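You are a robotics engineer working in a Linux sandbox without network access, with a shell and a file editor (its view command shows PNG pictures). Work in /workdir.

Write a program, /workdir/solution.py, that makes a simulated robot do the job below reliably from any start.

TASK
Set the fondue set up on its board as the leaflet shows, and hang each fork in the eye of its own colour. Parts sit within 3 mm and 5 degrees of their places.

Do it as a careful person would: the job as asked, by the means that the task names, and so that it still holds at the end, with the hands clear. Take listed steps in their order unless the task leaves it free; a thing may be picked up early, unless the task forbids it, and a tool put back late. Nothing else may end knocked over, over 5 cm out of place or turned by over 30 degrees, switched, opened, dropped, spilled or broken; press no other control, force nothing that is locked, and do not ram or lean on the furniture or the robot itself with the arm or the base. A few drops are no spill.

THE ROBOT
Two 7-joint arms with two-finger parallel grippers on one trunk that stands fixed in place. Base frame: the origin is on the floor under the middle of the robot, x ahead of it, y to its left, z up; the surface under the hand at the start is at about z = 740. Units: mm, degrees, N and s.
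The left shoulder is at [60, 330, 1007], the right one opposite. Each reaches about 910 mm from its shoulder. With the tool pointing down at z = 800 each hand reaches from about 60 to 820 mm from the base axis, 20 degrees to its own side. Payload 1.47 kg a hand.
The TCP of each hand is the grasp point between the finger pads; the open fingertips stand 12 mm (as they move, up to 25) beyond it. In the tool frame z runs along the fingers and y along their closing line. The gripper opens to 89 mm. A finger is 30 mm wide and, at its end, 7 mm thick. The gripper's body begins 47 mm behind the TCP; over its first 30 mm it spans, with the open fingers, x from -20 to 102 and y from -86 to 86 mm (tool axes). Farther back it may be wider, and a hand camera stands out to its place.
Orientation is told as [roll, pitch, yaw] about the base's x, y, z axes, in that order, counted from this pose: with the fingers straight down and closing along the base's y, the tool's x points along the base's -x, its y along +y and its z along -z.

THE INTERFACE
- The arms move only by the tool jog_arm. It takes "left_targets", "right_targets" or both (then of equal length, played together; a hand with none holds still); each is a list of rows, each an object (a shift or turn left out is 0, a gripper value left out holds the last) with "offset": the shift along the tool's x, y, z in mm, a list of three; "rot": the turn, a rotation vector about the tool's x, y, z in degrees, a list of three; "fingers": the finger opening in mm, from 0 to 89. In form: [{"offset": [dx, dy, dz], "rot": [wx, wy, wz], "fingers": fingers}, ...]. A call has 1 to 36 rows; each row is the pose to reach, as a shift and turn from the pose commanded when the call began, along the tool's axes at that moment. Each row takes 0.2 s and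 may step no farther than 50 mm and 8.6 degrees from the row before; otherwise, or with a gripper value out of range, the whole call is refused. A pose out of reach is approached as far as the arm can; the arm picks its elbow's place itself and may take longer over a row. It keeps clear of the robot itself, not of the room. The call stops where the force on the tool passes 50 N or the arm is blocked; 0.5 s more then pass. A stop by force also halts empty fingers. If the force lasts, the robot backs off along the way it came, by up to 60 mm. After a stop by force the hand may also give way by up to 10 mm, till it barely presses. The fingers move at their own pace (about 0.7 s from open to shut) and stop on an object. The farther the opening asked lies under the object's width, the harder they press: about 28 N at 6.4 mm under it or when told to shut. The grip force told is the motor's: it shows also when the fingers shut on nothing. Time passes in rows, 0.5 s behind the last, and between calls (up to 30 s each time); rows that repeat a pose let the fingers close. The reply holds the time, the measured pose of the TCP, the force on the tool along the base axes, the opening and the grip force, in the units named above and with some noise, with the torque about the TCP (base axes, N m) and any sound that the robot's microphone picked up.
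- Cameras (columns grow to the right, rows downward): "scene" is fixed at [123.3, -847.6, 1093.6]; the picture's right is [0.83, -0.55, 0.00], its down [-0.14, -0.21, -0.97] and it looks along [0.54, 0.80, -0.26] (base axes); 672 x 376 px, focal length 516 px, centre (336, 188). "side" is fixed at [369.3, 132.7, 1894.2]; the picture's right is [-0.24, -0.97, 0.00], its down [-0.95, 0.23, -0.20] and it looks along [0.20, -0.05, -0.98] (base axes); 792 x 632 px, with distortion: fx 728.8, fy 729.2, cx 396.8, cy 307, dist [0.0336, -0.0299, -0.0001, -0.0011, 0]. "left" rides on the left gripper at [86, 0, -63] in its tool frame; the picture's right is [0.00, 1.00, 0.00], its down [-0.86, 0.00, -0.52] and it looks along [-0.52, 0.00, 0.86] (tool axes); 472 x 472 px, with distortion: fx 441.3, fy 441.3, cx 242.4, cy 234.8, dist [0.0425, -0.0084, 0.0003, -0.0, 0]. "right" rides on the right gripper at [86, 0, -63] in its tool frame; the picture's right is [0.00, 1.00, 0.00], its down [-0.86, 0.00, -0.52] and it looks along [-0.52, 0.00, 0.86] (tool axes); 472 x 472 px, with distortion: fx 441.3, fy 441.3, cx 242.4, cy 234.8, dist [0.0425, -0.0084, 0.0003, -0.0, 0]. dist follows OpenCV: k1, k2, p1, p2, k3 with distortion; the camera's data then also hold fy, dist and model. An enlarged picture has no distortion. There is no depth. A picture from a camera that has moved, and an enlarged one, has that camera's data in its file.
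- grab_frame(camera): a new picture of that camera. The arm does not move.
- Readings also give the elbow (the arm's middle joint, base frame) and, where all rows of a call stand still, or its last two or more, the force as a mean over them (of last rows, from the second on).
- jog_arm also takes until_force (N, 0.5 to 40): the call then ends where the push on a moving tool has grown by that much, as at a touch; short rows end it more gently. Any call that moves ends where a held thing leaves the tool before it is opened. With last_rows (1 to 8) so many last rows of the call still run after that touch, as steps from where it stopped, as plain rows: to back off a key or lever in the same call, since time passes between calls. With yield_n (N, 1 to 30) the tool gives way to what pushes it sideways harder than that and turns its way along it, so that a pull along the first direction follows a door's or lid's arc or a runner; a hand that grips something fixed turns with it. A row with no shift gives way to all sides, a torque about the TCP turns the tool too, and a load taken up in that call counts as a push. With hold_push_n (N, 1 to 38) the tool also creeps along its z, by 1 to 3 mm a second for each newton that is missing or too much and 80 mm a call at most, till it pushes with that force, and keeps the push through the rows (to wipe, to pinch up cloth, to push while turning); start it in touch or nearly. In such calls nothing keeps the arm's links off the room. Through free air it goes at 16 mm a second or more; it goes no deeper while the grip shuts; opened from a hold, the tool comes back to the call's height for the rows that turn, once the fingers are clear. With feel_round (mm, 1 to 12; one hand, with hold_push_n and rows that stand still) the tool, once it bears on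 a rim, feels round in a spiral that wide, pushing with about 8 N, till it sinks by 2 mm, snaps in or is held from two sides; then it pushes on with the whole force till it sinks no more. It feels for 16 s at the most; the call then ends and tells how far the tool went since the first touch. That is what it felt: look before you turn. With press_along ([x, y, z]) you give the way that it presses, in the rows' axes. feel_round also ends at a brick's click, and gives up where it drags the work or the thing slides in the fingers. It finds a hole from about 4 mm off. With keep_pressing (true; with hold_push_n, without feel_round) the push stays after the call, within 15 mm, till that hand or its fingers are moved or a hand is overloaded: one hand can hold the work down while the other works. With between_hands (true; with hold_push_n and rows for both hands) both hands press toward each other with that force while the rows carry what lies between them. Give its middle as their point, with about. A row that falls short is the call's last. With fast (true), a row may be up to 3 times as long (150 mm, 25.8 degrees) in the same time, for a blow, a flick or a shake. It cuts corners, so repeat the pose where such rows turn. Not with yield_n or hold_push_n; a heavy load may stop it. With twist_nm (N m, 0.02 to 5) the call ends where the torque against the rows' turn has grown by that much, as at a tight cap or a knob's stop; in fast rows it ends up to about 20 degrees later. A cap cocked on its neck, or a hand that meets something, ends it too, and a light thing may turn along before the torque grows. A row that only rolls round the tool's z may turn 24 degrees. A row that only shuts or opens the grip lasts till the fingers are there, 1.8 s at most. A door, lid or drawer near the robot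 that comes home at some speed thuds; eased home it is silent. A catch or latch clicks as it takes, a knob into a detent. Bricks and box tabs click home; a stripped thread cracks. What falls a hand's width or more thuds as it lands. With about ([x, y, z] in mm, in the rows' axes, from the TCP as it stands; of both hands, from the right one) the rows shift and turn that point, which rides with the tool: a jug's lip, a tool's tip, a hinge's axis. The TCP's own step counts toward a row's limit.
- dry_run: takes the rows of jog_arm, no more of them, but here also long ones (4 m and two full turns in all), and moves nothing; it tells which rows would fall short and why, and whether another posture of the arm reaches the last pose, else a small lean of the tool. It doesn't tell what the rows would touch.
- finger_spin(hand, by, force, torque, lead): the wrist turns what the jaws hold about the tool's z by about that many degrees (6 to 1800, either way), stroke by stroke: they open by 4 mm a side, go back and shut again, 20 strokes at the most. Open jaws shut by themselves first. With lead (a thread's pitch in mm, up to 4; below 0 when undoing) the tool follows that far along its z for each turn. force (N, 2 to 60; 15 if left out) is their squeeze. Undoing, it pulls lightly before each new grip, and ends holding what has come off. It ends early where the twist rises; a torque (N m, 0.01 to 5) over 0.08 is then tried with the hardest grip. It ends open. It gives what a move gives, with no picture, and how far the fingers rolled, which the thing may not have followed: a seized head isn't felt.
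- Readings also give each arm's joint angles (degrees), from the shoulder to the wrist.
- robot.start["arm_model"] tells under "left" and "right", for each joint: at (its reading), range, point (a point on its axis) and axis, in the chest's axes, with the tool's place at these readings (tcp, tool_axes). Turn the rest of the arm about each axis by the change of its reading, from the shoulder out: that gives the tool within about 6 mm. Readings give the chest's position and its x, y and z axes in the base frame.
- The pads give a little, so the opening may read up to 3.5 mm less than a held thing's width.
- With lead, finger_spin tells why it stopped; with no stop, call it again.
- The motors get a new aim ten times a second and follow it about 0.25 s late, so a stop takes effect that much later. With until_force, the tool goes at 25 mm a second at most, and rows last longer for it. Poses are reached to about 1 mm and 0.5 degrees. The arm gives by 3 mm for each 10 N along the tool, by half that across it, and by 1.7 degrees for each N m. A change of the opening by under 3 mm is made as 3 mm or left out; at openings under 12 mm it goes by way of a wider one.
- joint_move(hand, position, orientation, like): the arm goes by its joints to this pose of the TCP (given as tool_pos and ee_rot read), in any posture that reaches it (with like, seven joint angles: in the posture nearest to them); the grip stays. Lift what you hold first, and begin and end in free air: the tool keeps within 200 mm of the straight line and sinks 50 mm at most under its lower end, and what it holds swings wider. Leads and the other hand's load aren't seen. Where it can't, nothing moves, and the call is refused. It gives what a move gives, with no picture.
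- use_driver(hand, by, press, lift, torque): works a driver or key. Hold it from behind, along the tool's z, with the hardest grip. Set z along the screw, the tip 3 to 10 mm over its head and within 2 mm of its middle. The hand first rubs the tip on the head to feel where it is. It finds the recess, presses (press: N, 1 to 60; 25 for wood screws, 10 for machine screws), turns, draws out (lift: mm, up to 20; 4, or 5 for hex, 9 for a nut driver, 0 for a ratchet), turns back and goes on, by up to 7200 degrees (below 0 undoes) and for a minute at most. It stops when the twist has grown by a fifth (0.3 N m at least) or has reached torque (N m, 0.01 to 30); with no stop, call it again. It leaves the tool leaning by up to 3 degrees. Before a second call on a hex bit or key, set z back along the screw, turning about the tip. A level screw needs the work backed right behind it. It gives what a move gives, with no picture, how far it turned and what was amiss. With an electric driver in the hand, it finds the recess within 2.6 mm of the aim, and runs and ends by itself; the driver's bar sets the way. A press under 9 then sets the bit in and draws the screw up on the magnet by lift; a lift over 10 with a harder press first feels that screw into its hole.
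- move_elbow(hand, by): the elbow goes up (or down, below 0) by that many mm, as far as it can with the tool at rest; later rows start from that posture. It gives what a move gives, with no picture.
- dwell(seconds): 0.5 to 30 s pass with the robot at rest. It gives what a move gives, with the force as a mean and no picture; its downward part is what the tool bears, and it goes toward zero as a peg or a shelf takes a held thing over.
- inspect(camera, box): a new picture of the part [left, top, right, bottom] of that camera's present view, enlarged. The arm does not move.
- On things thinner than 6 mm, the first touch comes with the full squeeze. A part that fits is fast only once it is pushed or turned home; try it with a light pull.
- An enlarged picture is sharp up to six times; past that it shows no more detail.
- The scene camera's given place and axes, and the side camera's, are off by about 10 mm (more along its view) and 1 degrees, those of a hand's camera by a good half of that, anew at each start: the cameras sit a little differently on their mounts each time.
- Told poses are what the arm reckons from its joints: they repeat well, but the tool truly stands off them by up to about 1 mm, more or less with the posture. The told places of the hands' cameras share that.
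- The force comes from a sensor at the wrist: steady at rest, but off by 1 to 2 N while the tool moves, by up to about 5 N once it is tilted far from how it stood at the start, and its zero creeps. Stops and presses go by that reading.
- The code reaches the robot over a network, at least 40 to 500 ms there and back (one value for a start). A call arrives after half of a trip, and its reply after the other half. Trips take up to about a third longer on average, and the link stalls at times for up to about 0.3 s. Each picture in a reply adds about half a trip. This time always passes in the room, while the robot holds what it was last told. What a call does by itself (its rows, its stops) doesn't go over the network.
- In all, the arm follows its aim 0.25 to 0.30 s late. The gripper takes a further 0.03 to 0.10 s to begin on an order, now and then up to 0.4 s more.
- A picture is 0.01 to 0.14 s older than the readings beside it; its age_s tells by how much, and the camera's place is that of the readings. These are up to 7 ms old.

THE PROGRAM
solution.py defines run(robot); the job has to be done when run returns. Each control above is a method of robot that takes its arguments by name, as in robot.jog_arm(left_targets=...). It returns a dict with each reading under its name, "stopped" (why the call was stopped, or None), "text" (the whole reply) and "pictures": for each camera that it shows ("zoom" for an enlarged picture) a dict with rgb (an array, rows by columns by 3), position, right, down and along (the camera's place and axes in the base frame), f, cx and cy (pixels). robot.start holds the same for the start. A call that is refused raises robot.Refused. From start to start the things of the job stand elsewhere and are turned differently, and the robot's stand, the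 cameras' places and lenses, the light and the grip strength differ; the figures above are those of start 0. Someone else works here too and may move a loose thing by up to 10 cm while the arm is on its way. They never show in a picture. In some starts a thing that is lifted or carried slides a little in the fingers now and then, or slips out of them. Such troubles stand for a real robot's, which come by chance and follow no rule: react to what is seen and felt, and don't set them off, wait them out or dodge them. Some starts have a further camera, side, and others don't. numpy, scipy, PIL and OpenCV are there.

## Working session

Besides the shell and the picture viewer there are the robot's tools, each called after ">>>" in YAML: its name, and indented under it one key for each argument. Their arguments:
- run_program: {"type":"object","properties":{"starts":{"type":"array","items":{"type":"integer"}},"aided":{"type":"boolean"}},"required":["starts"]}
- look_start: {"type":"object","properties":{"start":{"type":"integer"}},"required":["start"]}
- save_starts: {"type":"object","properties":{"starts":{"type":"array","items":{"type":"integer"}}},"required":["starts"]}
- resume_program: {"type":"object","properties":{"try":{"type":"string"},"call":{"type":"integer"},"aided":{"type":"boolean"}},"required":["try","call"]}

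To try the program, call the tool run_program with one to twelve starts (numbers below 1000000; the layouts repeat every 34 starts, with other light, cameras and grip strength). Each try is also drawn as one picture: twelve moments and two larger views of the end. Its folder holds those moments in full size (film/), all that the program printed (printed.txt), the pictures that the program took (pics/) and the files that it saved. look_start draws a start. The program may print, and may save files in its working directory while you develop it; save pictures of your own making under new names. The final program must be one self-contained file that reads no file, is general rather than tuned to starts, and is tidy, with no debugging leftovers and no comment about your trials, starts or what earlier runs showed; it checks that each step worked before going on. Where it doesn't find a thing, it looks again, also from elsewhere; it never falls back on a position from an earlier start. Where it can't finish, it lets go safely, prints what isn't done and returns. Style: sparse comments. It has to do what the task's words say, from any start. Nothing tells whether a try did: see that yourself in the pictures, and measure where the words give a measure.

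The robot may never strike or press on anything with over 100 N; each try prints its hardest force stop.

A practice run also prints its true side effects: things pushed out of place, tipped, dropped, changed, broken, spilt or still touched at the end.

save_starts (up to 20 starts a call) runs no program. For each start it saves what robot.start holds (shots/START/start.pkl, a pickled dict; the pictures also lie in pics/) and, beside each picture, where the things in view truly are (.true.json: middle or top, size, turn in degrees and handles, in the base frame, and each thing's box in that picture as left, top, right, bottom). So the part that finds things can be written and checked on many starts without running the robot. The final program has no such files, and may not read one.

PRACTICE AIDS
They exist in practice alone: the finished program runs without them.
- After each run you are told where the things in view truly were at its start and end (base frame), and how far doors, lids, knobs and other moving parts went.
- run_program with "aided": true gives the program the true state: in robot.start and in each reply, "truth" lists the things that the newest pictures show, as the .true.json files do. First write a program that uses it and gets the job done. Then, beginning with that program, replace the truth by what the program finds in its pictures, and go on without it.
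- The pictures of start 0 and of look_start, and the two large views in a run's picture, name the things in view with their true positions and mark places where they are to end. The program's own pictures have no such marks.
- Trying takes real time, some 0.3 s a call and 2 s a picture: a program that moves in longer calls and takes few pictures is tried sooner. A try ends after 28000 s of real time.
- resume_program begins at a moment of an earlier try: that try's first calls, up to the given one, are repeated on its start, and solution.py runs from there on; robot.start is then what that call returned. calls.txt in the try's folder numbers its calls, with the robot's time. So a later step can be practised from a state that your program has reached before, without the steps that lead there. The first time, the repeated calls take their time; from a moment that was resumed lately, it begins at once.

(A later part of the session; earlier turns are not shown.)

```bash
cd /workdir; cat src/d_shapes.py src/e_things.py
```

```text
# ---------------------------------------------------------------- the set

def spot(angle, radius, x=0.0):
    return x + radius * np.cos(np.radians(angle)), radius * np.sin(np.radians(angle))


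def discs(z, *radii, count=8, at=(0, 0)):
    return np.vstack([circle(radius, z, count, *at) for radius in radii])


def upright(radius, low, high):
    return radius, (0, 0, low), (0, 0, high)


def polygon(corners):
    return list(zip(corners, np.roll(corners, 1, 0)))


FINGERTIPS = Shape(lines=[np.multiply(line, (1, side, 1)) for side in (1, -1) for line in (
    [(-10, 44.5, 9.9), (12.5, 44.5, 9.9)], [(12.6, 48, 12.4), (12.6, 52.5, 12.4)],
    [(-12.6, 44.5, 7.9), (-13.5, 44.5, -2.1)])])

# The board's frame lies on the table under the fork tree; x points away from the stove, y to the back.
STOVE_X = -162.0
BOARD_TOP = 20.0
SOCKETS = [spot(angle, 62, STOVE_X) for angle in (90, 210, 330)]
EYES = {colour: spot(60 * i, 36) for i, colour in enumerate(("red", "yellow", "green", "blue", "white", "purple"))}
EYE_TOP = 145.0
LUGS = [spot(angle, 62) for angle in (90, 210, 330)]
RACK = 21.0  # the height of the forks' axes as they are laid out

BOARD = Shape(
    rims=[(34.3, 25, STOVE_X, 0), (30, 26, STOVE_X, 0)]
    + [(radius, 38, *at) for at in SOCKETS for radius in (11, 7.3)]
    + [(radius, EYE_TOP, *at) for at in EYES.values() for radius in (11.1, 5.2)],
    lines=polygon([(55, 85, 19), (55, -85, 19), (-255, -85, 19), (-255, 85, 19)]),
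    tubes=[(0, 11, 20, 38, *at) for at in SOCKETS] + [(0, 11, 131, EYE_TOP, *at) for at in EYES.values()]
    + [(0, 26, 133, 143), (0, 6, 20, 133)],
    paint=[("dark", discs(EYE_TOP, 6, count=5))]
    + [(colour, discs(EYE_TOP, 8, count=5, at=at)) for colour, at in EYES.items()],
    reach=60)
BOARD_EDGES = replace(BOARD, paint=[])
BOWL = Shape(
    rims=[(29, 26), (26, 26), (29, 1)], tubes=[(25, 29, 0, 26), (0, 29, 0, 3)], walls=[upright(29, 1, 25)],
    paint=[("not table", discs(24, 6, 24)), ("wood", discs(24, 8, 20)), ("table", discs(8, 38, count=12))])
TIN = Shape(
    rims=[(23.5, 32), (20.4, 32), (23.5, 1)], tubes=[(0, 23.5, 0, 32)], walls=[upright(23.5, 1, 31)],
    paint=[("not table", discs(31, 6, 18)), ("blue", discs(28, 4, 12)), ("table", discs(10, 34, count=12))])
COVER = Shape(
    rims=[(28, 14), (13.7, 14), (29, 0.2)], tubes=[(13, 28.6, 0, 14)], walls=[upright(29, 1, 13)],
    paint=[("not table", discs(14, 17, 26)), ("wood", discs(14, 16.5, 26)), ("not wood", discs(7, 4)),
           ("table", discs(5, 37, count=12))])
SNUFFER = Shape(
    rims=[(18.2, 9), (18.9, 6), (6.1, 24), (7.9, 22), (12, 1.4)], walls=[upright(7.9, 10, 22), upright(12, 1.5, 5.5)],
    tubes=[(0, 18.7, 5.8, 8.8), (0, 7.8, 8, 22.3), (0, 11.9, 1.3, 6.5)],
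    paint=[("dark", discs(20, 2, 6)), ("not table", discs(8, 14)), ("table", discs(3, 27, count=12))])
LEG = Shape(
    rims=[(2.5, 80), (4, 78.3), (4, 70), (5.8, 70), (5.9, 1.2)], tubes=[(0, 5.8, 0, 70), (0, 3.9, 70, 78.3)],
    walls=[upright(5.9, 3, 69), upright(4, 71, 78)], paint=[("dark", np.vstack([discs(z, 4.7) for z in (15, 40, 66)]))])
LEG_LYING = replace(LEG, reach=60, paint=[
    ("dark", segment((0, 0, 30), (0, 0, 40), 3)), ("dark", segment((0, 0, 0), (0, 0, 68), 8)),
    ("not dark", np.vstack([segment((0, y, -10), (0, y, 80), 5) for y in (14, -14)] + [(0, 0, -9), (0, 0, 86)]))])
PIN = Shape(rims=[(2.5, 80)], walls=[upright(4, 71, 78)])
LEG_IN_BLOCK = Shape(
    rims=[(4, 78.3), (5.8, 70), (6.1, 20)], tubes=LEG.tubes, walls=[upright(5.9, 22, 69)],
    paint=[("dark", discs(45, 3)), ("dark", discs(27, 3)), ("not dark", discs(80, 1, count=4)),
           ("not dark", discs(45, 13, count=12)), ("pale", discs(21, 15, count=12))])
RING = Shape(
    rims=[(54, 8), (54, 0), (43.9, 8), (40.5, 4), (40.5, 0)]
    + [(radius, z, *at) for at in LUGS for radius in (11.5, 4.9) for z in (0, 8)],
    tubes=[(44, 53.8, 0, 8.4), (40.7, 53.8, -0.4, 4.2)] + [(5.1, 11.3, -0.4, 8.4, *at) for at in LUGS],
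    paint=[("dark", discs(8, 48, count=16)), ("dark", np.vstack([discs(8, 8, count=5, at=at) for at in LUGS])),
           ("not dark", discs(6, 30, 64, count=12))],
    reach=62, period=120)
SLAT_TOP = np.vstack([segment((-60, y, 0), (60, y, 0), 12) for y in (13, -13)])
SLAT = Shape(paint=[("pale", SLAT_TOP), ("not table", SLAT_TOP), ("not pale", SLAT_TOP * (1.25, 2, 1)),
                    ("not pale", np.array([(x, y, 0) for x in (66, -66) for y in (10, 0, -10)]))])
HANDLE = np.linspace((10.25, 70, 0, 50.2), (11.55, 124, 0, 56.8), 10)  # (radius, x, y, z) along the pot's handle
POT = Shape(
    rims=[(66.1, 66), (61.7, 65.5), (60, 19.5)],
    tubes=[(0, 59.3, 21, 65.5), (61.9, 65, 62, 66)] + [(0, r - 1.5, z - 6, z + 8, x, 0) for r, x, _, z in HANDLE[:-1]],
    walls=[((a[0] + b[0]) / 2, a[1:], b[1:]) for a, b in zip(HANDLE[::3], HANDLE[3::3])],
    paint=[("not table", discs(66, 25, 56)), ("table", discs(40, 88, count=12)),
           ("red", np.vstack([HANDLE[1:-1, 1:] + (0, y, 4) for y in (4, -4)]))],
    reach=100)
GUARD = Shape(
    rims=[(68.1, 11.2), (39.5, 26), (36, 26)], tubes=[(36.3, 39.3, 10, 26), (36.3, 67.8, 10, 12)],
    paint=[("not table", discs(12, 46, 62)), ("table", discs(2, 78, count=12)), ("not wood", discs(12, 54))])


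def octagon(width, z):
    return circle(width / 2 / np.cos(np.pi / 8), z, 8)


# A fork's frame lies in the middle of its handle; z points to the handle's end, the tines stand apart along y.
FORK_END = Shape(lines=polygon(octagon(11, 35)) + polygon(octagon(13, 34)))
FORK_BODY = Shape(
    lines=polygon(octagon(13, -34)) + list(zip(octagon(13, 34), octagon(13, -34)))
    + [((0, side * 3.3, -129), (0, side * 3, -150)) for side in (1, -1)],
    tubes=[(0, 6.6, -34, 34.3), (0, 7.4, 33.4, 35)], walls=[upright(1.8, -124, -35)])


def fork_shape(colour):
    return Shape(
        lines=FORK_END.lines + FORK_BODY.lines, tubes=FORK_BODY.tubes[:1], walls=FORK_BODY.walls,
        paint=[(colour, segment((0, 0, -7), (0, 0, 7), 3)), (colour, segment((0, 0, -34), (0, 0, 34), 6)),
               (f"not {colour}", np.vstack([segment((0, y, -36), (0, y, 36), 4) for y in (14, -14)]))],
        reach=70)


# The rack under one fork, as (ends, radius, height): its plate, the bar under the handle, the comb.
RACK_PARTS = [([(0, 0, 10), (0, 0, -90)], 22, 6), ([(0, 8, 1), (0, -8, 1)], 16, 14.5), ([(0, 16, -93), (0, -16, -93)], 6, 23)]
SHAFT = Shape(walls=[upright(1.8, -110, -37)])
LEAFLET_LEAN = np.tan(np.radians(30))
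LEAFLET = Shape(paint=[
    ("table", segment((-14, -200, 0), (-14, 200, 0), 16)),
    ("paper", segment((5, -205, 7), (5, 205, 7), 16)),
    ("paper", np.vstack([segment((0, y, 0), (100 * LEAFLET_LEAN, y, 100), 5) for y in (204, -204)])),
    ("table", np.vstack([segment((-10, y, 0), (30, y, 0), 4) for y in (235, -235)]))])


# ---------------------------------------------------------------- grips and things

LYING = turn("y", -90)


@dataclass(eq=False)
class Grip:
    cost: float
    pose: np.ndarray  # of the tool, in the thing's frame
    width: float  # between the pads
    opening: float  # that clears the thing

    def clears(self, pose):
        """Whether the fingers are above the table when the thing has this pose."""
        tips = [(x, 0, fingertip(self.width)) for x in (15, -15)]
        return apply(pose @ self.pose, tips)[:, 2].min() > TABLE + 0.6


def pinch(bearing, tilt, low, top, width):
    """The tool's pose across a part's z axis; the pads bear on it between the heights low and top."""
    angle = np.radians(tilt)
    back = np.clip(0.4 * (top - low) / np.tan(max(angle, 0.01)), 7, 15 * np.cos(angle))
    return turn("z", bearing) @ shift(-back, 0, low) @ pointing(0, tilt) @ shift(15, 0, -fingertip(width))


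def round_grips(low, top, width, opening, tilts):
    return [Grip(0.35 * tilt, pinch(bearing, tilt, low, top, width), width, opening)
            for bearing in range(-180, 180, 15) for tilt in tilts]


def ring_grips():
    depths = [(0, -9, 0), (4, -9, 12), (9, -9, 24), (8, 0.8, 0)]
    return [Grip(cost, turn("z", lug + angle) @ shift(46.2) @ pinch(bearing, tilt, low, 7, 15), 14.5, 27)
            for lug in (90, 210, 330) for angle in (45, 60, 75) for bearing in (90, -90) for cost, low, tilt in depths]


def pot_grips():
    """Grips on the rim. They cost more where the camera looks away from the pot, and on the side of the fork tree."""
    rim = shift(63.5, 0, 68) @ turn("y", 10)
    return [Grip(0.45 * abs(tilt - 12) + 0.03 * abs(angle) + 8 * (angle * bearing > 7200) + 7 * (angle < -30),
                 turn("z", 180 + angle) @ rim @ pinch(bearing, tilt, -24 - tilt / 5, 0, 6), 7.5, 26)
            for angle in range(-135, 136, 15) for bearing in (90, -90) for tilt in (0, 15, 30)]


def end_grips(height, width, opening, depths, tilts):
    """Grips on a rod that lies with its x axis up; the camera looks along it, past its upper end."""
    return [Grip(abs(tilt - tilts[0]) + 2 * (depths[0] - depth),
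                 shift(-depth, 0, height) @ pointing(180, tilt) @ shift(-15, 0, -fingertip(width)), width, opening)
            for tilt in tilts for depth in depths]


def cross_grips(heights, width, opening, depths):
    """Grips from above on a lying rod."""
    return [Grip(0.3 * tilt + 3 * i + 2 * (depths[0] - depth),
                 shift(z=height) @ inverse(LYING) @ pinch(bearing, tilt, -depth, 6, width), width, opening)
            for i, height in enumerate(heights) for depth in depths for bearing in (0, 180) for tilt in (0, 15, 30, 45)]


def lengthwise_grips():
    """Grips on the two ends of a lying leg, for when it has rolled against something or out of easy reach."""
    rises = [(tilt, back, back * np.tan(np.radians(tilt))) for tilt in (0, 8, 14, 20, 28, 38, 50, 58)
             for back in range(0, 28, 3) if back < 30 * np.cos(np.radians(tilt)) - 1]
    return [Grip(6 + 0.1 * tilt + 0.6 * rise ** 2 + 0.3 * abs(back - 15) * (tilt < 10) + 8 * (back == 0),
                 shift(z=40) @ inverse(LYING) @ turn("z", side) @ shift(-back, 0, -5) @ pointing(0, tilt)
                 @ shift(15, 0, -fingertip(80)), 80, 89)
            for side in (90, -90) for tilt, back, rise in rises if rise < 6.2]


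def waist_grips(height, width):
    """Grips on a round part that lies over; they close on its level diameter, about which it is then righted."""
    return [Grip(0.4 * abs(aside) + 1.5 * (8 - depth),
                 shift(z=height) @ pointing(bearing, tilt) @ shift(aside, 0, depth - fingertip(width)), width, width + 16)
            for bearing in (0, 180) for tilt in range(-180, 180, 10) for depth in (8, 4) for aside in (0, 9, -9)]


def rests(shape, height=0.0, pose=np.eye(4)):
    """(pose at x = y = 0, looks) on the table and on the board."""
    return [(shift(z=TABLE + height) @ pose, shape), (shift(z=TABLE + BOARD_TOP + height) @ pose, shape.bare)]


def tipped_rests(shape, colour, radius, centre, heights):
    """The rests of a round part that lies over, from its centre's height at each lean. Its sides mirror the table."""
    found = []
    for lean, height in heights.items():
        pose = turn("y", -lean) @ shift(z=-centre)
        inner, outer = (apply(inverse(pose), discs(0, r, count=12)) for r in (0.5 * radius, 1.3 * radius + 8))
        paint = [("not table", inner), (colour, inner), ("table", outer)]
        found += rests(replace(shape, paint=paint, reach=radius * (lean < 180), contrast=0.62), height, pose)
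    return found


@dataclass
class Rod:
    """What more there is to a long thing, which is stood up in the hand if it lies."""

    tail: Shape  # tells one end from the other
    end_grips: list


@dataclass(eq=False)
class Kind:
    shape: Shape
    radius: float
    extent: tuple  # along its z axis
    centre: float  # the height on its axis about which it is sought
    engage: float  # how deep it goes into its place
    grips: list  # while it stands
    rests: list  # the ways in which it may lie; the first is how it is laid out
    lying_grips: list = ()  # families of grips in which it can be moved while it lies over
    weight: float = 0.5
    period: float = 0.0  # the turn that brings it into the same place again; 0 if any will do
    sure: float = 0.67  # edges that agree as well as this are its own
    rod: Rod = None

    @property
    def hangs(self):
        return self.extent[0] < 0

    @property
    def sweep(self):
        return 126 if self.shape is POT else self.radius

    def depth(self, pose):
        """How far it reaches below its origin."""
        return self.radius * np.sin(np.radians(lean_of(pose))) - min(np.multiply(self.extent, pose[2, 2]))

    def unrolled(self, pose):
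        """The pose in the turn about its own axis that the grips reckon with, if that turn does not show."""
        if self.period or lean_of(pose) < 8:
            return pose
        return unrolled(pose) if lean_of(pose) < 172 else pose @ turn("z", yaw_of(pose))

    def middle(self, pose):
        return apply(pose, [(30 * (self.shape is POT), 0, self.centre)])[0]

    def viewpoint(self, pose, tool):
        view = viewpoint(self.middle(pose), tool, 200 + self.sweep * 0.8)
        return at_height(view, max(view[2, 3], TABLE + 170, tool[2, 3] + 60))

    def axis(self, pose, count):
        return apply(pose, np.outer(np.linspace(*self.extent, count), (0, 0, 1)))

    def prisms(self, pose, lower=0.0):
        a, b = self.axis(pose, 2)
        top = max(a[2], b[2]) + self.radius * np.sin(np.radians(lean_of(pose))) - lower
        prisms = [rod(a, b, self.radius, top)]
        if self.shape is POT:
            prisms.append(rod(*apply(pose, [(75, 0, 58), (115, 0, 58)]), 12, top + lower))
        return prisms


@dataclass(eq=False)
class Thing:
    name: str
    kind: Kind
    place: np.ndarray  # in the board's frame
    pose: np.ndarray = None  # while it is loose and in sight
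    looks: Shape = None  # as it lies there
    sits: np.ndarray = None  # in the board's frame, once it is in place
    holder: list = field(default_factory=list)
    misses: list = field(default_factory=list)  # (hand, pose of its grip) of the tries that came to nothing
    placings: int = 0


def fondue_set(board):
    """The things in the leaflet's order; of like things, the far ones come first."""
    def far_first(at):
        return -apply(board, [(*at, 0)])[0, :2] @ (1, 0.5)

    def stove(z, yaw=0):
        return standing(STOVE_X, 0, z, yaw)

    def fork(shape):
        ends = end_grips(29.5, 12.5, 22, (10.8, 8, 5.3, 4), (60, 64, 56, 68, 52))
        grips = [replace(grip, pose=turn("z", yaw) @ grip.pose) for yaw in range(0, 360, 15) for grip in ends[::4]]
        shaft = [replace(grip, cost=grip.cost + 15) for grip in cross_grips((-60, -85, -110), 3.6, 14, (5.3, 4))]
        return Kind(shape, 6.5, (-150, 35), 0, 115, grips, rests(shape, RACK, LYING)[:1] + rests(shape, 6.5, LYING),
                    [cross_grips((-15, -28, 5, 22), 12.5, 22, (8, 5.3, 4)), shaft], sure=0.6, rod=Rod(SHAFT, ends))

    bowl = Kind(BOWL, 29, (0, 26), 18, 6, round_grips(9, 25, 57.5, 74, (0, 12, 24, 36)),
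                rests(BOWL) + tipped_rests(BOWL, "wood", 29, 18, {90: 29, 180: 8}), [waist_grips(13, 57.5)])
    tin = Kind(TIN, 23.5, (0, 32), 22, 23, round_grips(24.5, 31.5, 46.5, 62, (0, 10, 20, 30)),
               rests(TIN) + tipped_rests(TIN, "not wood", 23.5, 22, {90: 23.5, 180: 10}), [waist_grips(16, 46.5)])
    cover = Kind(COVER, 29, (0, 14), 10, 10, round_grips(2.5, 13, 57.5, 74, (0, 12, 24, 33)),
                 rests(COVER) + tipped_rests(COVER, "wood", 29, 10, {90: 29, 180: 4}), [waist_grips(5.5, 57.5)])
    snuffer = Kind(SNUFFER, 19, (0, 24), 11, 6, round_grips(12, 23, 15.5, 32, (0, 12, 24, 36, 46)),
                   rests(SNUFFER) + tipped_rests(SNUFFER, "not wood", 19, 11, {129: 13.1, 180: 13}),
                   [waist_grips(7.5, 37.5)])
    leg = Kind(LEG, 6, (0, 80), 35, 18, round_grips(46, 70, 11.5, 28, (12, 24, 36, 48, 57)),
               rests(LEG_IN_BLOCK, 5)[:1] + rests(LEG_LYING, 6, LYING @ shift(z=-35)) + rests(LEG),
               [cross_grips((35, 20, 55), 11.5, 28, (4.8, 3.5)), lengthwise_grips()],
               sure=0.48, rod=Rod(PIN, end_grips(62, 11.5, 28, (4.8, 3.5), (52, 48, 56, 60, 44))))
    ring = Kind(RING, 74, (0, 8), 6, 10, ring_grips(), rests(RING, 12)[:1] + rests(RING), weight=1, period=120,
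                sure=0.58)
    pot = Kind(POT, 66, (0, 69), 48, 10, pot_grips(), rests(POT), weight=4.5, period=360)
    guard = Kind(GUARD, 68, (0, 26), 18, 10, round_grips(13.5, 25, 78.5, 89, (0, 10, 20, 30)), rests(GUARD), weight=1)
    forks = {colour: fork(fork_shape(colour)) for colour in EYES}
    return [Thing("burner bowl", bowl, stove(20)), Thing("fuel tin", tin, stove(24)),
            Thing("burner cover", cover, stove(46)), Thing("snuffer", snuffer, stove(54)),
            *[Thing(f"leg {i + 1}", leg, shift(*at, 20)) for i, at in enumerate(sorted(SOCKETS, key=far_first))],
            Thing("stove ring", ring, stove(90)), Thing("pot", pot, stove(90, -90)),
            Thing("splash guard", guard, stove(149)),
            *[Thing(f"{colour} fork", forks[colour], shift(*EYES[colour], EYE_TOP + 35))
              for colour in sorted(EYES, key=lambda colour: far_first(EYES[colour]))]]
```

```bash
cd /workdir; sed -n 1,380p src/f_job.py
```

```text
# ---------------------------------------------------------------- the job

# Where a camera stands to look over the table: x, y to the hand's own side, tilt of the tool.
STATIONS = [(480, 440, 33), (600, 430, 48), (600, 100, 48), (480, 100, 33)]
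MORE_STATIONS = [(420, 270, 28), (450, 600, 36), (600, 560, 52), (630, 270, 52), (540, 0, 36)]
UNSEEN_ROOM = [prism(shift(650), TABLE + 170, half=(500, 900))]
LOOK_BACK = 70.0
BOARD_DISTANCE = 310.0


@dataclass
class Finding:
    seen: Sighting
    looks: Shape
    board: np.ndarray
    views: list


class Room:
    """What is known of the table, and the looking that keeps it true."""

    def __init__(self, robot):
        readings = dict(robot.start)
        self.hands = left, right = Hand(robot, readings, "left"), Hand(robot, readings, "right")
        left.other, right.other = right, left
        self.parked, self.things = set(), []
        self.board = self.leaflet = None
        self.brink = 0.0  # x of the table's front edge
        self.surveyed = self.board_in_doubt = False

    def pose_of(self, thing):
        return thing.pose if thing.sits is None else self.board @ thing.sits

    def fixtures(self):
        board, behind = self.board, self.leaflet @ shift(250)
        return [prism(board @ shift(-100), TABLE + BOARD_TOP, half=(155, 85)), prism(board, TABLE + EYE_TOP, 47),
                prism(behind, TABLE + 265, half=(250, 210), lean=LEAFLET_LEAN),
                *[prism(board @ shift(*at), TABLE + 38, 11) for at in SOCKETS]]

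    def obstacles(self, but=None):
        if self.leaflet is None:
            return UNSEEN_ROOM
        obstacles = self.fixtures() + ([] if self.surveyed else [prism(shift(650), TABLE + 90, half=(500, 900))])
        for thing in self.things:
            obstacles += thing.holder
            if thing is not but and self.pose_of(thing) is not None:
                bears = thing.sits is not None and thing.kind.radius > 10
                obstacles += thing.kind.prisms(self.pose_of(thing), 10 if bears else 0)
        return obstacles

    def placed(self, board):
        return [(thing.kind.shape, board @ thing.sits) for thing in self.things if thing.sits is not None]

    def scene(self):
        """The edges of the board and of all that is in place on it."""
        scene = BOARD_EDGES
        for shape, pose in self.placed(np.eye(4)):
            scene = scene.joined(shape, pose)
        return scene

    def go(self, plan, load=np.zeros((0, 4))):
        if plan is None:
            raise OutOfReach("no arm gets there")
        if not plan.hand.other.busy:
            self.park(plan.hand.other)
        self.parked.discard(plan.hand)
        plan.hand.travel(plan.posture, self.obstacles(), load, self.brink)

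    def park(self, hand):
        if hand not in self.parked:
            pose = shift(330, hand.side * 560, 1080) @ pointing(hand.side * 20, 10)
            plan = choose([(0, hand, None, [pose, pose])], [1], 89, self.obstacles())
            if plan is None:
                raise Setback(f"the {hand.name} hand has no place to wait")
            hand.travel(plan.posture, self.obstacles())
            self.parked.add(hand)

    def view_from(self, options):
        """A picture from the best of the options (cost, hand, pose)."""
        options = [(cost, hand, pose, [shift(z=40) @ pose, pose]) for cost, hand, pose in options]
        plan = choose(options, [1], 89, grown(self.obstacles(), 15, 15))
        self.go(plan)
        if plan.hand.opening < 80:
            plan.hand.fingers(89)
        plan.hand.move(plan.choice)
        return plan.hand.look()

    def viewpoints(self, target, distance, hands, bearing, tilt):
        return [(0.12 * abs(swing - bearing) + 0.35 * abs(lean - tilt) + 30 * (1 - near) + 4 * (hand in self.parked), hand,
                 viewpoint(target, pointing(hand.bearing(frame(target)) + swing, lean), near * distance))
                for hand in hands or self.hands for swing in range(-75, 76, 15)
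                for lean in (10, 22, 33, 45, 58) for near in (1, 0.85)]

    def view_of(self, target, distance, hands=None, bearing=0, tilt=33):
        return self.view_from(self.viewpoints(target, distance, hands, bearing, tilt))

    def station_views(self, stations):
        for hand in sorted(self.hands, key=lambda hand: hand in self.parked):
            for x, y, tilt in stations:
                poses = [shift(x - back, hand.side * y, 1180) @ pointing(0, tilt) @ frame(-CAMERA[:3, 3])
                         for back in (0, 30, 60)]
                with suppress(OutOfReach):
                    yield self.view_from([(8 * i, hand, pose) for i, pose in enumerate(poses)])

    def views_round(self, hints):
        for distance, hint in itertools.product((300, 420), hints):
            with suppress(OutOfReach):
                yield self.view_of((*hint[:2, 3], TABLE + 20), distance)

    def survey(self):
        views = list(self.station_views(STATIONS))
        for hand in self.hands:
            hand.balance = np.median([white_balance(view) for view in views if view.hand is hand], 0)
        self.find_board(views)
        self.find_leaflet(views)
        for hand in sorted(self.hands, key=lambda hand: hand in self.parked):
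            self.calibrate(hand)
            hand.mount = hand.mount @ squint([view for view in views if view.hand is hand], BOARD_DISTANCE)
        self.find_leaflet(views)
        self.brink = table_edge(views)
        self.things = fondue_set(self.board)
        self.identify(views)
        if any(thing.pose is None for thing in self.things):
            self.identify(views + list(self.station_views(MORE_STATIONS)))
        self.surveyed = True

    def find_board(self, views):
        """Searches the views, and then from elsewhere."""
        further = ([view] for view in self.station_views(MORE_STATIONS[::-1] + STATIONS))
        for batch in itertools.chain([views], further):
            sightings = [seen for view in batch for seen in search(view, BOARD, shift(z=TABLE), 2)]
            best = max(sightings, key=lambda seen: seen.quality, default=None)
            if best and best.quality > 0.55:
                self.board = best.pose
                return
        raise Setback("the board is not to be seen")

    def board_view(self, hands=None, bearing=0, tilt=33):
        return self.view_of(apply(self.board, [(-85, 0, 80)])[0], BOARD_DISTANCE, hands, bearing, tilt)

    def refind_board(self):
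        self.find_board([self.board_view()])
        views = [self.board_view(bearing=bearing) for bearing in (-45, 45)]
        board = self.follow_board(views[-1], 12).pose
        self.board = refine(views, BOARD, board, level(BOARD, 3, 1), board @ shift(-100), self.placed(board))
        self.board_in_doubt = False

    def find_leaflet(self, views):
        behind = shift(self.board[0, 3] + 180, self.board[1, 3], TABLE)
        self.leaflet = best_painted(views, LEAFLET, behind, [((160, 330, 24), (10, 15, 4)), ((12, 20, 4), (2, 4, 1))])[0]

    def calibrate(self, hand):
        """Finds how the camera sits on this hand, from several views of the board."""
        for _ in range(4):
            views, poses = [], []
            for bearing, tilt in ((0, 33), (60, 33), (0, 58), (-60, 33), (0, 10)):
                view = self.board_view([hand], bearing, tilt)
                seen = track(view, BOARD, self.board, level(BOARD, 22, 4, 12), (10, 10, 10, 1, 1, 3))
                if seen.edges < 0.5:
                    self.find_board([view])
                    break
                views.append(view)
                poses.append(seen.pose)
            else:
                board, correction, misfit = calibrate(views, BOARD, poses, self.board)
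                if misfit < 1.3:
                    self.board, hand.mount = board, hand.mount @ correction
                    return
        raise Setback(f"the {hand.name} camera's views of the board disagree")

    def follow_board(self, view, span, others=()):
        seen = track(view, self.scene(), self.board, level(BOARD, span, span / 4), level(BOARD, span / 2, span / 8),
                     view.middle, others, 120)
        if seen.edges < 0.36:
            self.board_in_doubt = True
            raise Setback("the board has been moved")
        return seen

    def measure_board(self, view, others):
        """Where a picture shows the board. In the end only its own edges count, as the parts on it have play."""
        board = self.follow_board(view, 6, others).pose
        if offset(board @ inverse(self.board) @ view.middle, view.middle) > 3.5:
            self.board, self.board_in_doubt = board, True
        return refine([view], BOARD, board, level(BOARD, 1, 0.4), view.middle, others + self.placed(board))

    def weighed(self, board, kind):
        """Between what was known of the board and what is seen now; a wide part hides much of it."""
        return between(self.board, board, [0.4 if kind.radius > 60 else 0.8])[0]

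    def taken(self):
        return self.fixtures() + [prism for thing in self.things if self.pose_of(thing) is not None
                                  for prism in thing.kind.prisms(self.pose_of(thing))]

    def oriented(self, views, kind, pose, margin=0.0):
        """The pose; or, of a lying rod, the pose end for end if the pictures show it so."""
        if not (kind.rod and lies(pose)):
            return pose
        pivot, ways = shift(z=kind.centre), []
        for swing in (0, 180):
            poses = np.array([pose @ pivot @ turn("x", swing + angle) @ inverse(pivot) for angle in range(-3, 4)])
            scores = sum(view.edge_score(poses, *view.facing(kind.rod.tail, poses[3], 2), 1.5) for view in views)
            overhangs = kind.axis(poses[3], 2)[:, 0].min() < self.brink - 30
            ways.append((scores.max() - 0.5 * overhangs, poses[scores.argmax()]))
        return ways[1][1] if ways[1][0] > ways[0][0] + margin else pose

    def identify(self, views):
        """Gives each thing that is not yet in sight the best free sighting of its kind, as it is laid out."""
        missing, found = [thing for thing in self.things if thing.pose is None], []
        for kind, view in itertools.product(dict.fromkeys(thing.kind for thing in missing), views):
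            rest, looks = kind.rests[0]
            for seen in search(view, looks, rest, 5 if kind.shape is LEG else 2, self.taken()):
                pose = self.oriented(views, kind, seen.pose)
                found.append((agreement(views, looks, pose).quality, kind, pose, looks))
        for score, kind, pose, looks in sorted(found, key=lambda entry: -entry[0]):
            thing = next((thing for thing in missing if thing.kind is kind and thing.pose is None), None)
            if thing and score > 0.6 and room_gaps(pose[None, :3, 3] + (0, 0, 5), 0, self.taken())[0] > 3:
                self.note(thing, pose, looks, views)

    def note(self, thing, pose, looks, views):
        """Records where a loose thing is, and what it rests on."""
        thing.pose, thing.looks = pose, looks
        if looks is LEG_IN_BLOCK:
            thing.holder = [prism(pose, TABLE + 25, 28)]
        elif thing.kind.hangs and not self.surveyed:
            thing.holder = [rod(*apply(pose, ends), radius, TABLE + top) for ends, radius, top in RACK_PARTS]
        elif thing.kind.shape is RING and (thing.holder or not self.surveyed):
            stages = [((91, 91, 90), (7, 7, 9)), ((6, 6, 8), (2, 2, 2))]
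            slat, score = best_painted(views, SLAT, shift(*pose[:2, 3], TABLE + 12), stages, self.brink + 15)
            if score > 0.72:
                thing.holder = [prism(slat, TABLE + 12, half=(60, 19))]

    def rests(self, thing):
        return thing.kind.rests + [(shift(z=TABLE + thing.place[2, 3]), thing.kind.shape.bare)]

    def find(self, thing, hints):
        """Looks for a thing until there is no doubt; if doubt remains, the likeliest finding is taken."""
        best = None
        for finding in filter(None, self.findings(thing, hints)):
            if best is None or finding.seen.edges > best.seen.edges:
                best = finding
            if best.seen.edges > thing.kind.sure:
                break
        if best is None:
            raise DeadEnd("it is not to be seen")
        if not self.settle(thing, best.seen.pose, best.board):
            self.note(thing, best.seen.pose, best.looks, best.views)

    def findings(self, thing, hints):
        """Examines the thing's place, what may be it round the hints, and then what may be it all over the table."""
        kind, place, tried = thing.kind, self.board @ thing.place, []
        if any(offset(hint, place) < 110 for hint in hints):
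            yield self.examine(thing, [(turned_like(place, hints[-1], kind.period), kind.shape.bare)])
        for view in itertools.chain(self.views_round(hints), self.station_views(STATIONS + MORE_STATIONS)):
            sightings = [(seen.quality + 0.1 * self.borne(thing, seen.pose), seen.pose, looks)
                         for rest, looks in self.rests(thing) for seen in search(view, looks, rest, 2, self.taken())
                         if seen.edges > 0.37 and self.possible(thing, seen.pose)]
            guesses = [guess for merit, *guess in sorted(sightings, key=lambda entry: -entry[0]) if merit > 0.64]
            for middle in [kind.middle(pose) for pose, _ in guesses[:4]]:
                if all(length(middle - other) > 30 for other in tried):
                    tried.append(middle)
                    here = [guess for guess in guesses if length(kind.middle(guess[0]) - middle) <= 30]
                    with suppress(OutOfReach):
                        yield self.examine(thing, here, [view])

    def examine(self, thing, guesses, earlier=()):
        """Looks from two sides at guesses (pose, looks) for one spot; gives a finding if the thing may be there."""
        pose, looks = guesses[0]
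        kind, board = thing.kind, self.board
        target, distance = kind.middle(pose), 230 + 0.5 * kind.sweep
        first = self.view_of(target, distance, None, -45, 58)
        views = [*earlier, first, self.view_of(target, distance, [first.hand], 45, 58)]
        if offset(pose, board @ thing.place) < 40:
            board = self.measure_board(views[-1], [(looks, pose)])
            others = [(looks, pose)] + self.placed(board)
            board = at_height(refine(views[-2:], BOARD, board, (3, 3, 3, 0, 0, 0.5), frame(target), others), TABLE)
        others, bare = [(self.scene(), board)], kind.shape.bare
        free = locate(views, looks, pose, kind.centre, 35 if earlier else 6, others)
        roughs = [free] + [guess[0] for guess in guesses]
        fits = [(1 if self.borne(thing, fit) else 0.85, fit, own) for fit, own in self.at_rest(views, thing, roughs, others)]
        if self.borne(thing, free) and not any(alike(fit[1], free, kind.centre, 6, 2.5) for fit in fits):
            fits.append((0.8 if kind.rod else 0.9, free, replace(looks.bare, contrast=1)))
        fits = [(weight * sum(view.evidence(bare, fit, others) for view in views),
                 agreement(views, own if own.contrast < 1 else own.bare, fit, others), own)
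                for weight, fit, own in fits if self.possible(thing, fit)]
        fits = [fit for fit in fits if fit[1].edges > 0.8 * kind.sure and fit[1].quality > 0.6]
        if not fits:
            return None
        _, seen, looks = max(fits, key=lambda fit: fit[0])
        return Finding(replace(seen, pose=self.oriented(views, kind, kind.unrolled(seen.pose))), looks, board, views)

    def at_rest(self, views, thing, roughs, others):
        """(pose, looks) for each usual way of lying that looks like one of the rough poses."""
        kind, place, tried = thing.kind, self.board @ thing.place, []
        for rough, (rest, looks) in itertools.product(roughs, self.rests(thing)):
            centre, height = (rough @ shift(z=kind.centre))[None, :3, 3], (rest @ shift(z=kind.centre))[2, 3]
            at = views[0].ground(views[0].project(centre), height)[0]
            pose = standing(*at[:2], 0, yaw_of(kind.unrolled(rough))) @ rest
            sunk = offset(pose, place) < 10 and 1 < place[2, 3] - pose[2, 3] < 10
            known = any(own is looks and max(apart(other, pose)) < 2 for other, own in tried)
            if alike(pose, rough, kind.centre, 25, 12) and not sunk and not known:
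                tried.append((pose, looks))
                pose = track(views[-1], looks, pose, level(looks, 4, 2), level(looks, 2, 2), others=others).pose
                yield refine(views, looks, pose, level(looks, 2, 2), frame(kind.middle(pose)), others), looks

    def borne(self, thing, pose):
        """Whether the thing could rest so: not in the table, and not in the air."""
        kind = thing.kind
        axis, girth = kind.axis(pose, 12), (2 if kind.hangs else kind.radius) * np.sin(np.radians(lean_of(pose)))
        heights = axis[:, 2] - girth - TABLE
        propped = room_gaps(axis, kind.radius, self.obstacles(but=thing)).min() < 8
        return heights.min() > -4 - girth / 2 and (propped or (heights.max() < 12 if kind.rod else heights.min() < 5))

    def possible(self, thing, pose):
        """Whether the pose is over the table, and not that of another thing, a fixture or a picture on the leaflet."""
        kind, (board, tree, *others) = thing.kind, self.fixtures()
        middle, axis = kind.middle(pose), kind.axis(pose, 12)
        loose = [other for other in self.things if other is not thing and other.sits is None and other.pose is not None]
        others += [prism for other in loose for prism in other.kind.prisms(other.pose)]
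        if (middle[0] < self.brink - 25 or room_gaps(axis + (0, 0, 5), 0, [board]).min() <= 0
                or room_gaps(middle[None], min(9, kind.radius - 6), others)[0] <= 0
                or (not kind.rod and room_gaps(middle[None] * (1, 1, 0), 5, [tree])[0] <= 0)):
            return False
        return not any(other.kind is kind and length(kind.middle(self.board @ other.sits) - middle) < 10
                       for other in self.things if other.sits is not None)

    def confirm(self, view, thing, span):
        """Measures a loose thing anew."""
        looks, others = thing.looks, [(self.scene(), self.board)]
        seen = track(view, looks, thing.pose, level(looks, span, span / 2), level(looks, 3, 2), others=others)
        if seen.edges < 0.4 or seen.paint < 0.5 or self.oriented([view], thing.kind, seen.pose, 0.15) is not seen.pose:
            raise Setback("it is not as it was")
        thing.pose = seen.pose

    def verify(self, view, thing, pose):
        """Whether one picture leaves no doubt that the thing sits in its place, near this pose."""
        looks = thing.kind.shape.bare
        board = self.weighed(self.measure_board(view, [(looks, pose)]), thing.kind)
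        others = [(self.scene(), board)]
        seen = track(view, looks, pose, level(looks, 3, 4), level(looks, 2, 2), others=others)
        free = track(view, looks, seen.pose, (8, 8, 6, 0, 0, 0), (4, 4, 4, 5, 5, 3), others=others)
        return seen.edges > max(0.5, free.edges - 0.06) and seen.paint > 0.45 and self.settle(thing, seen.pose, board)

    def settle(self, thing, pose, board):
        """Records that the thing sits in its place, if this pose is near enough to that."""
        distance, angle = apart(turned_like(board @ thing.place, pose, thing.kind.period), pose)
        if distance < 2.6 and angle < (2.5 if thing.placings < 3 else 4):
            thing.sits = inverse(board) @ pose
        return thing.sits is not None


def alike(a, b, centre, distance, angle):
    """Whether two poses have nearly the same axis, and the same point at this height on it."""
    relative = inverse(a @ shift(z=centre)) @ b @ shift(z=centre)
    return length(relative[:3, 3]) < distance and lean_of(relative) < angle


def swung(view, kind, pose, merit):
    """The best fit of a held rod that has swung between the pads; the pose has its upper end about right."""
    end = frame(kind.axis(pose, 2)[1], view.tool[:3, :3])
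    poses = swings(end, pose, np.outer(np.arange(-18, 18, 0.5), (0, 0, 0, 0, 1, 0)))
    return refine([view], kind.shape, max(poses, key=merit), (3, 1, 3, 0.4, 2, 0.4), end)


def likeness(a, b):
    """From 1 for two poses of the tool that put the fingers in the same places, down to 0."""
    tips = (apply(a, [(0, 0, 22)]) - apply(b, [(0, 0, 22)]))[0] * (1, 1, 4)
    return ramp(length(tips) + 40 * length(np.cross(a[:3, 1], b[:3, 1])) + 15 * length(a[:3, 2] - b[:3, 2]), 40, 0)


def turned_like(place, pose, period):
    """The place, in that one of its equal turns that is nearest to the pose."""
    swing = yaw_of(pose) - yaw_of(place)
    return place @ turn("z", swing - wrap(swing, period) if period else swing)


def carry_way(start, goal, radius, obstacles, brink):
    """Points for the underside of a load. They keep it low and over bare table, where a fall does little harm."""
    t, aside = np.linspace(0, 1, 9)[:, None], unit(np.cross(goal - start, (0, 0, 1)))
```

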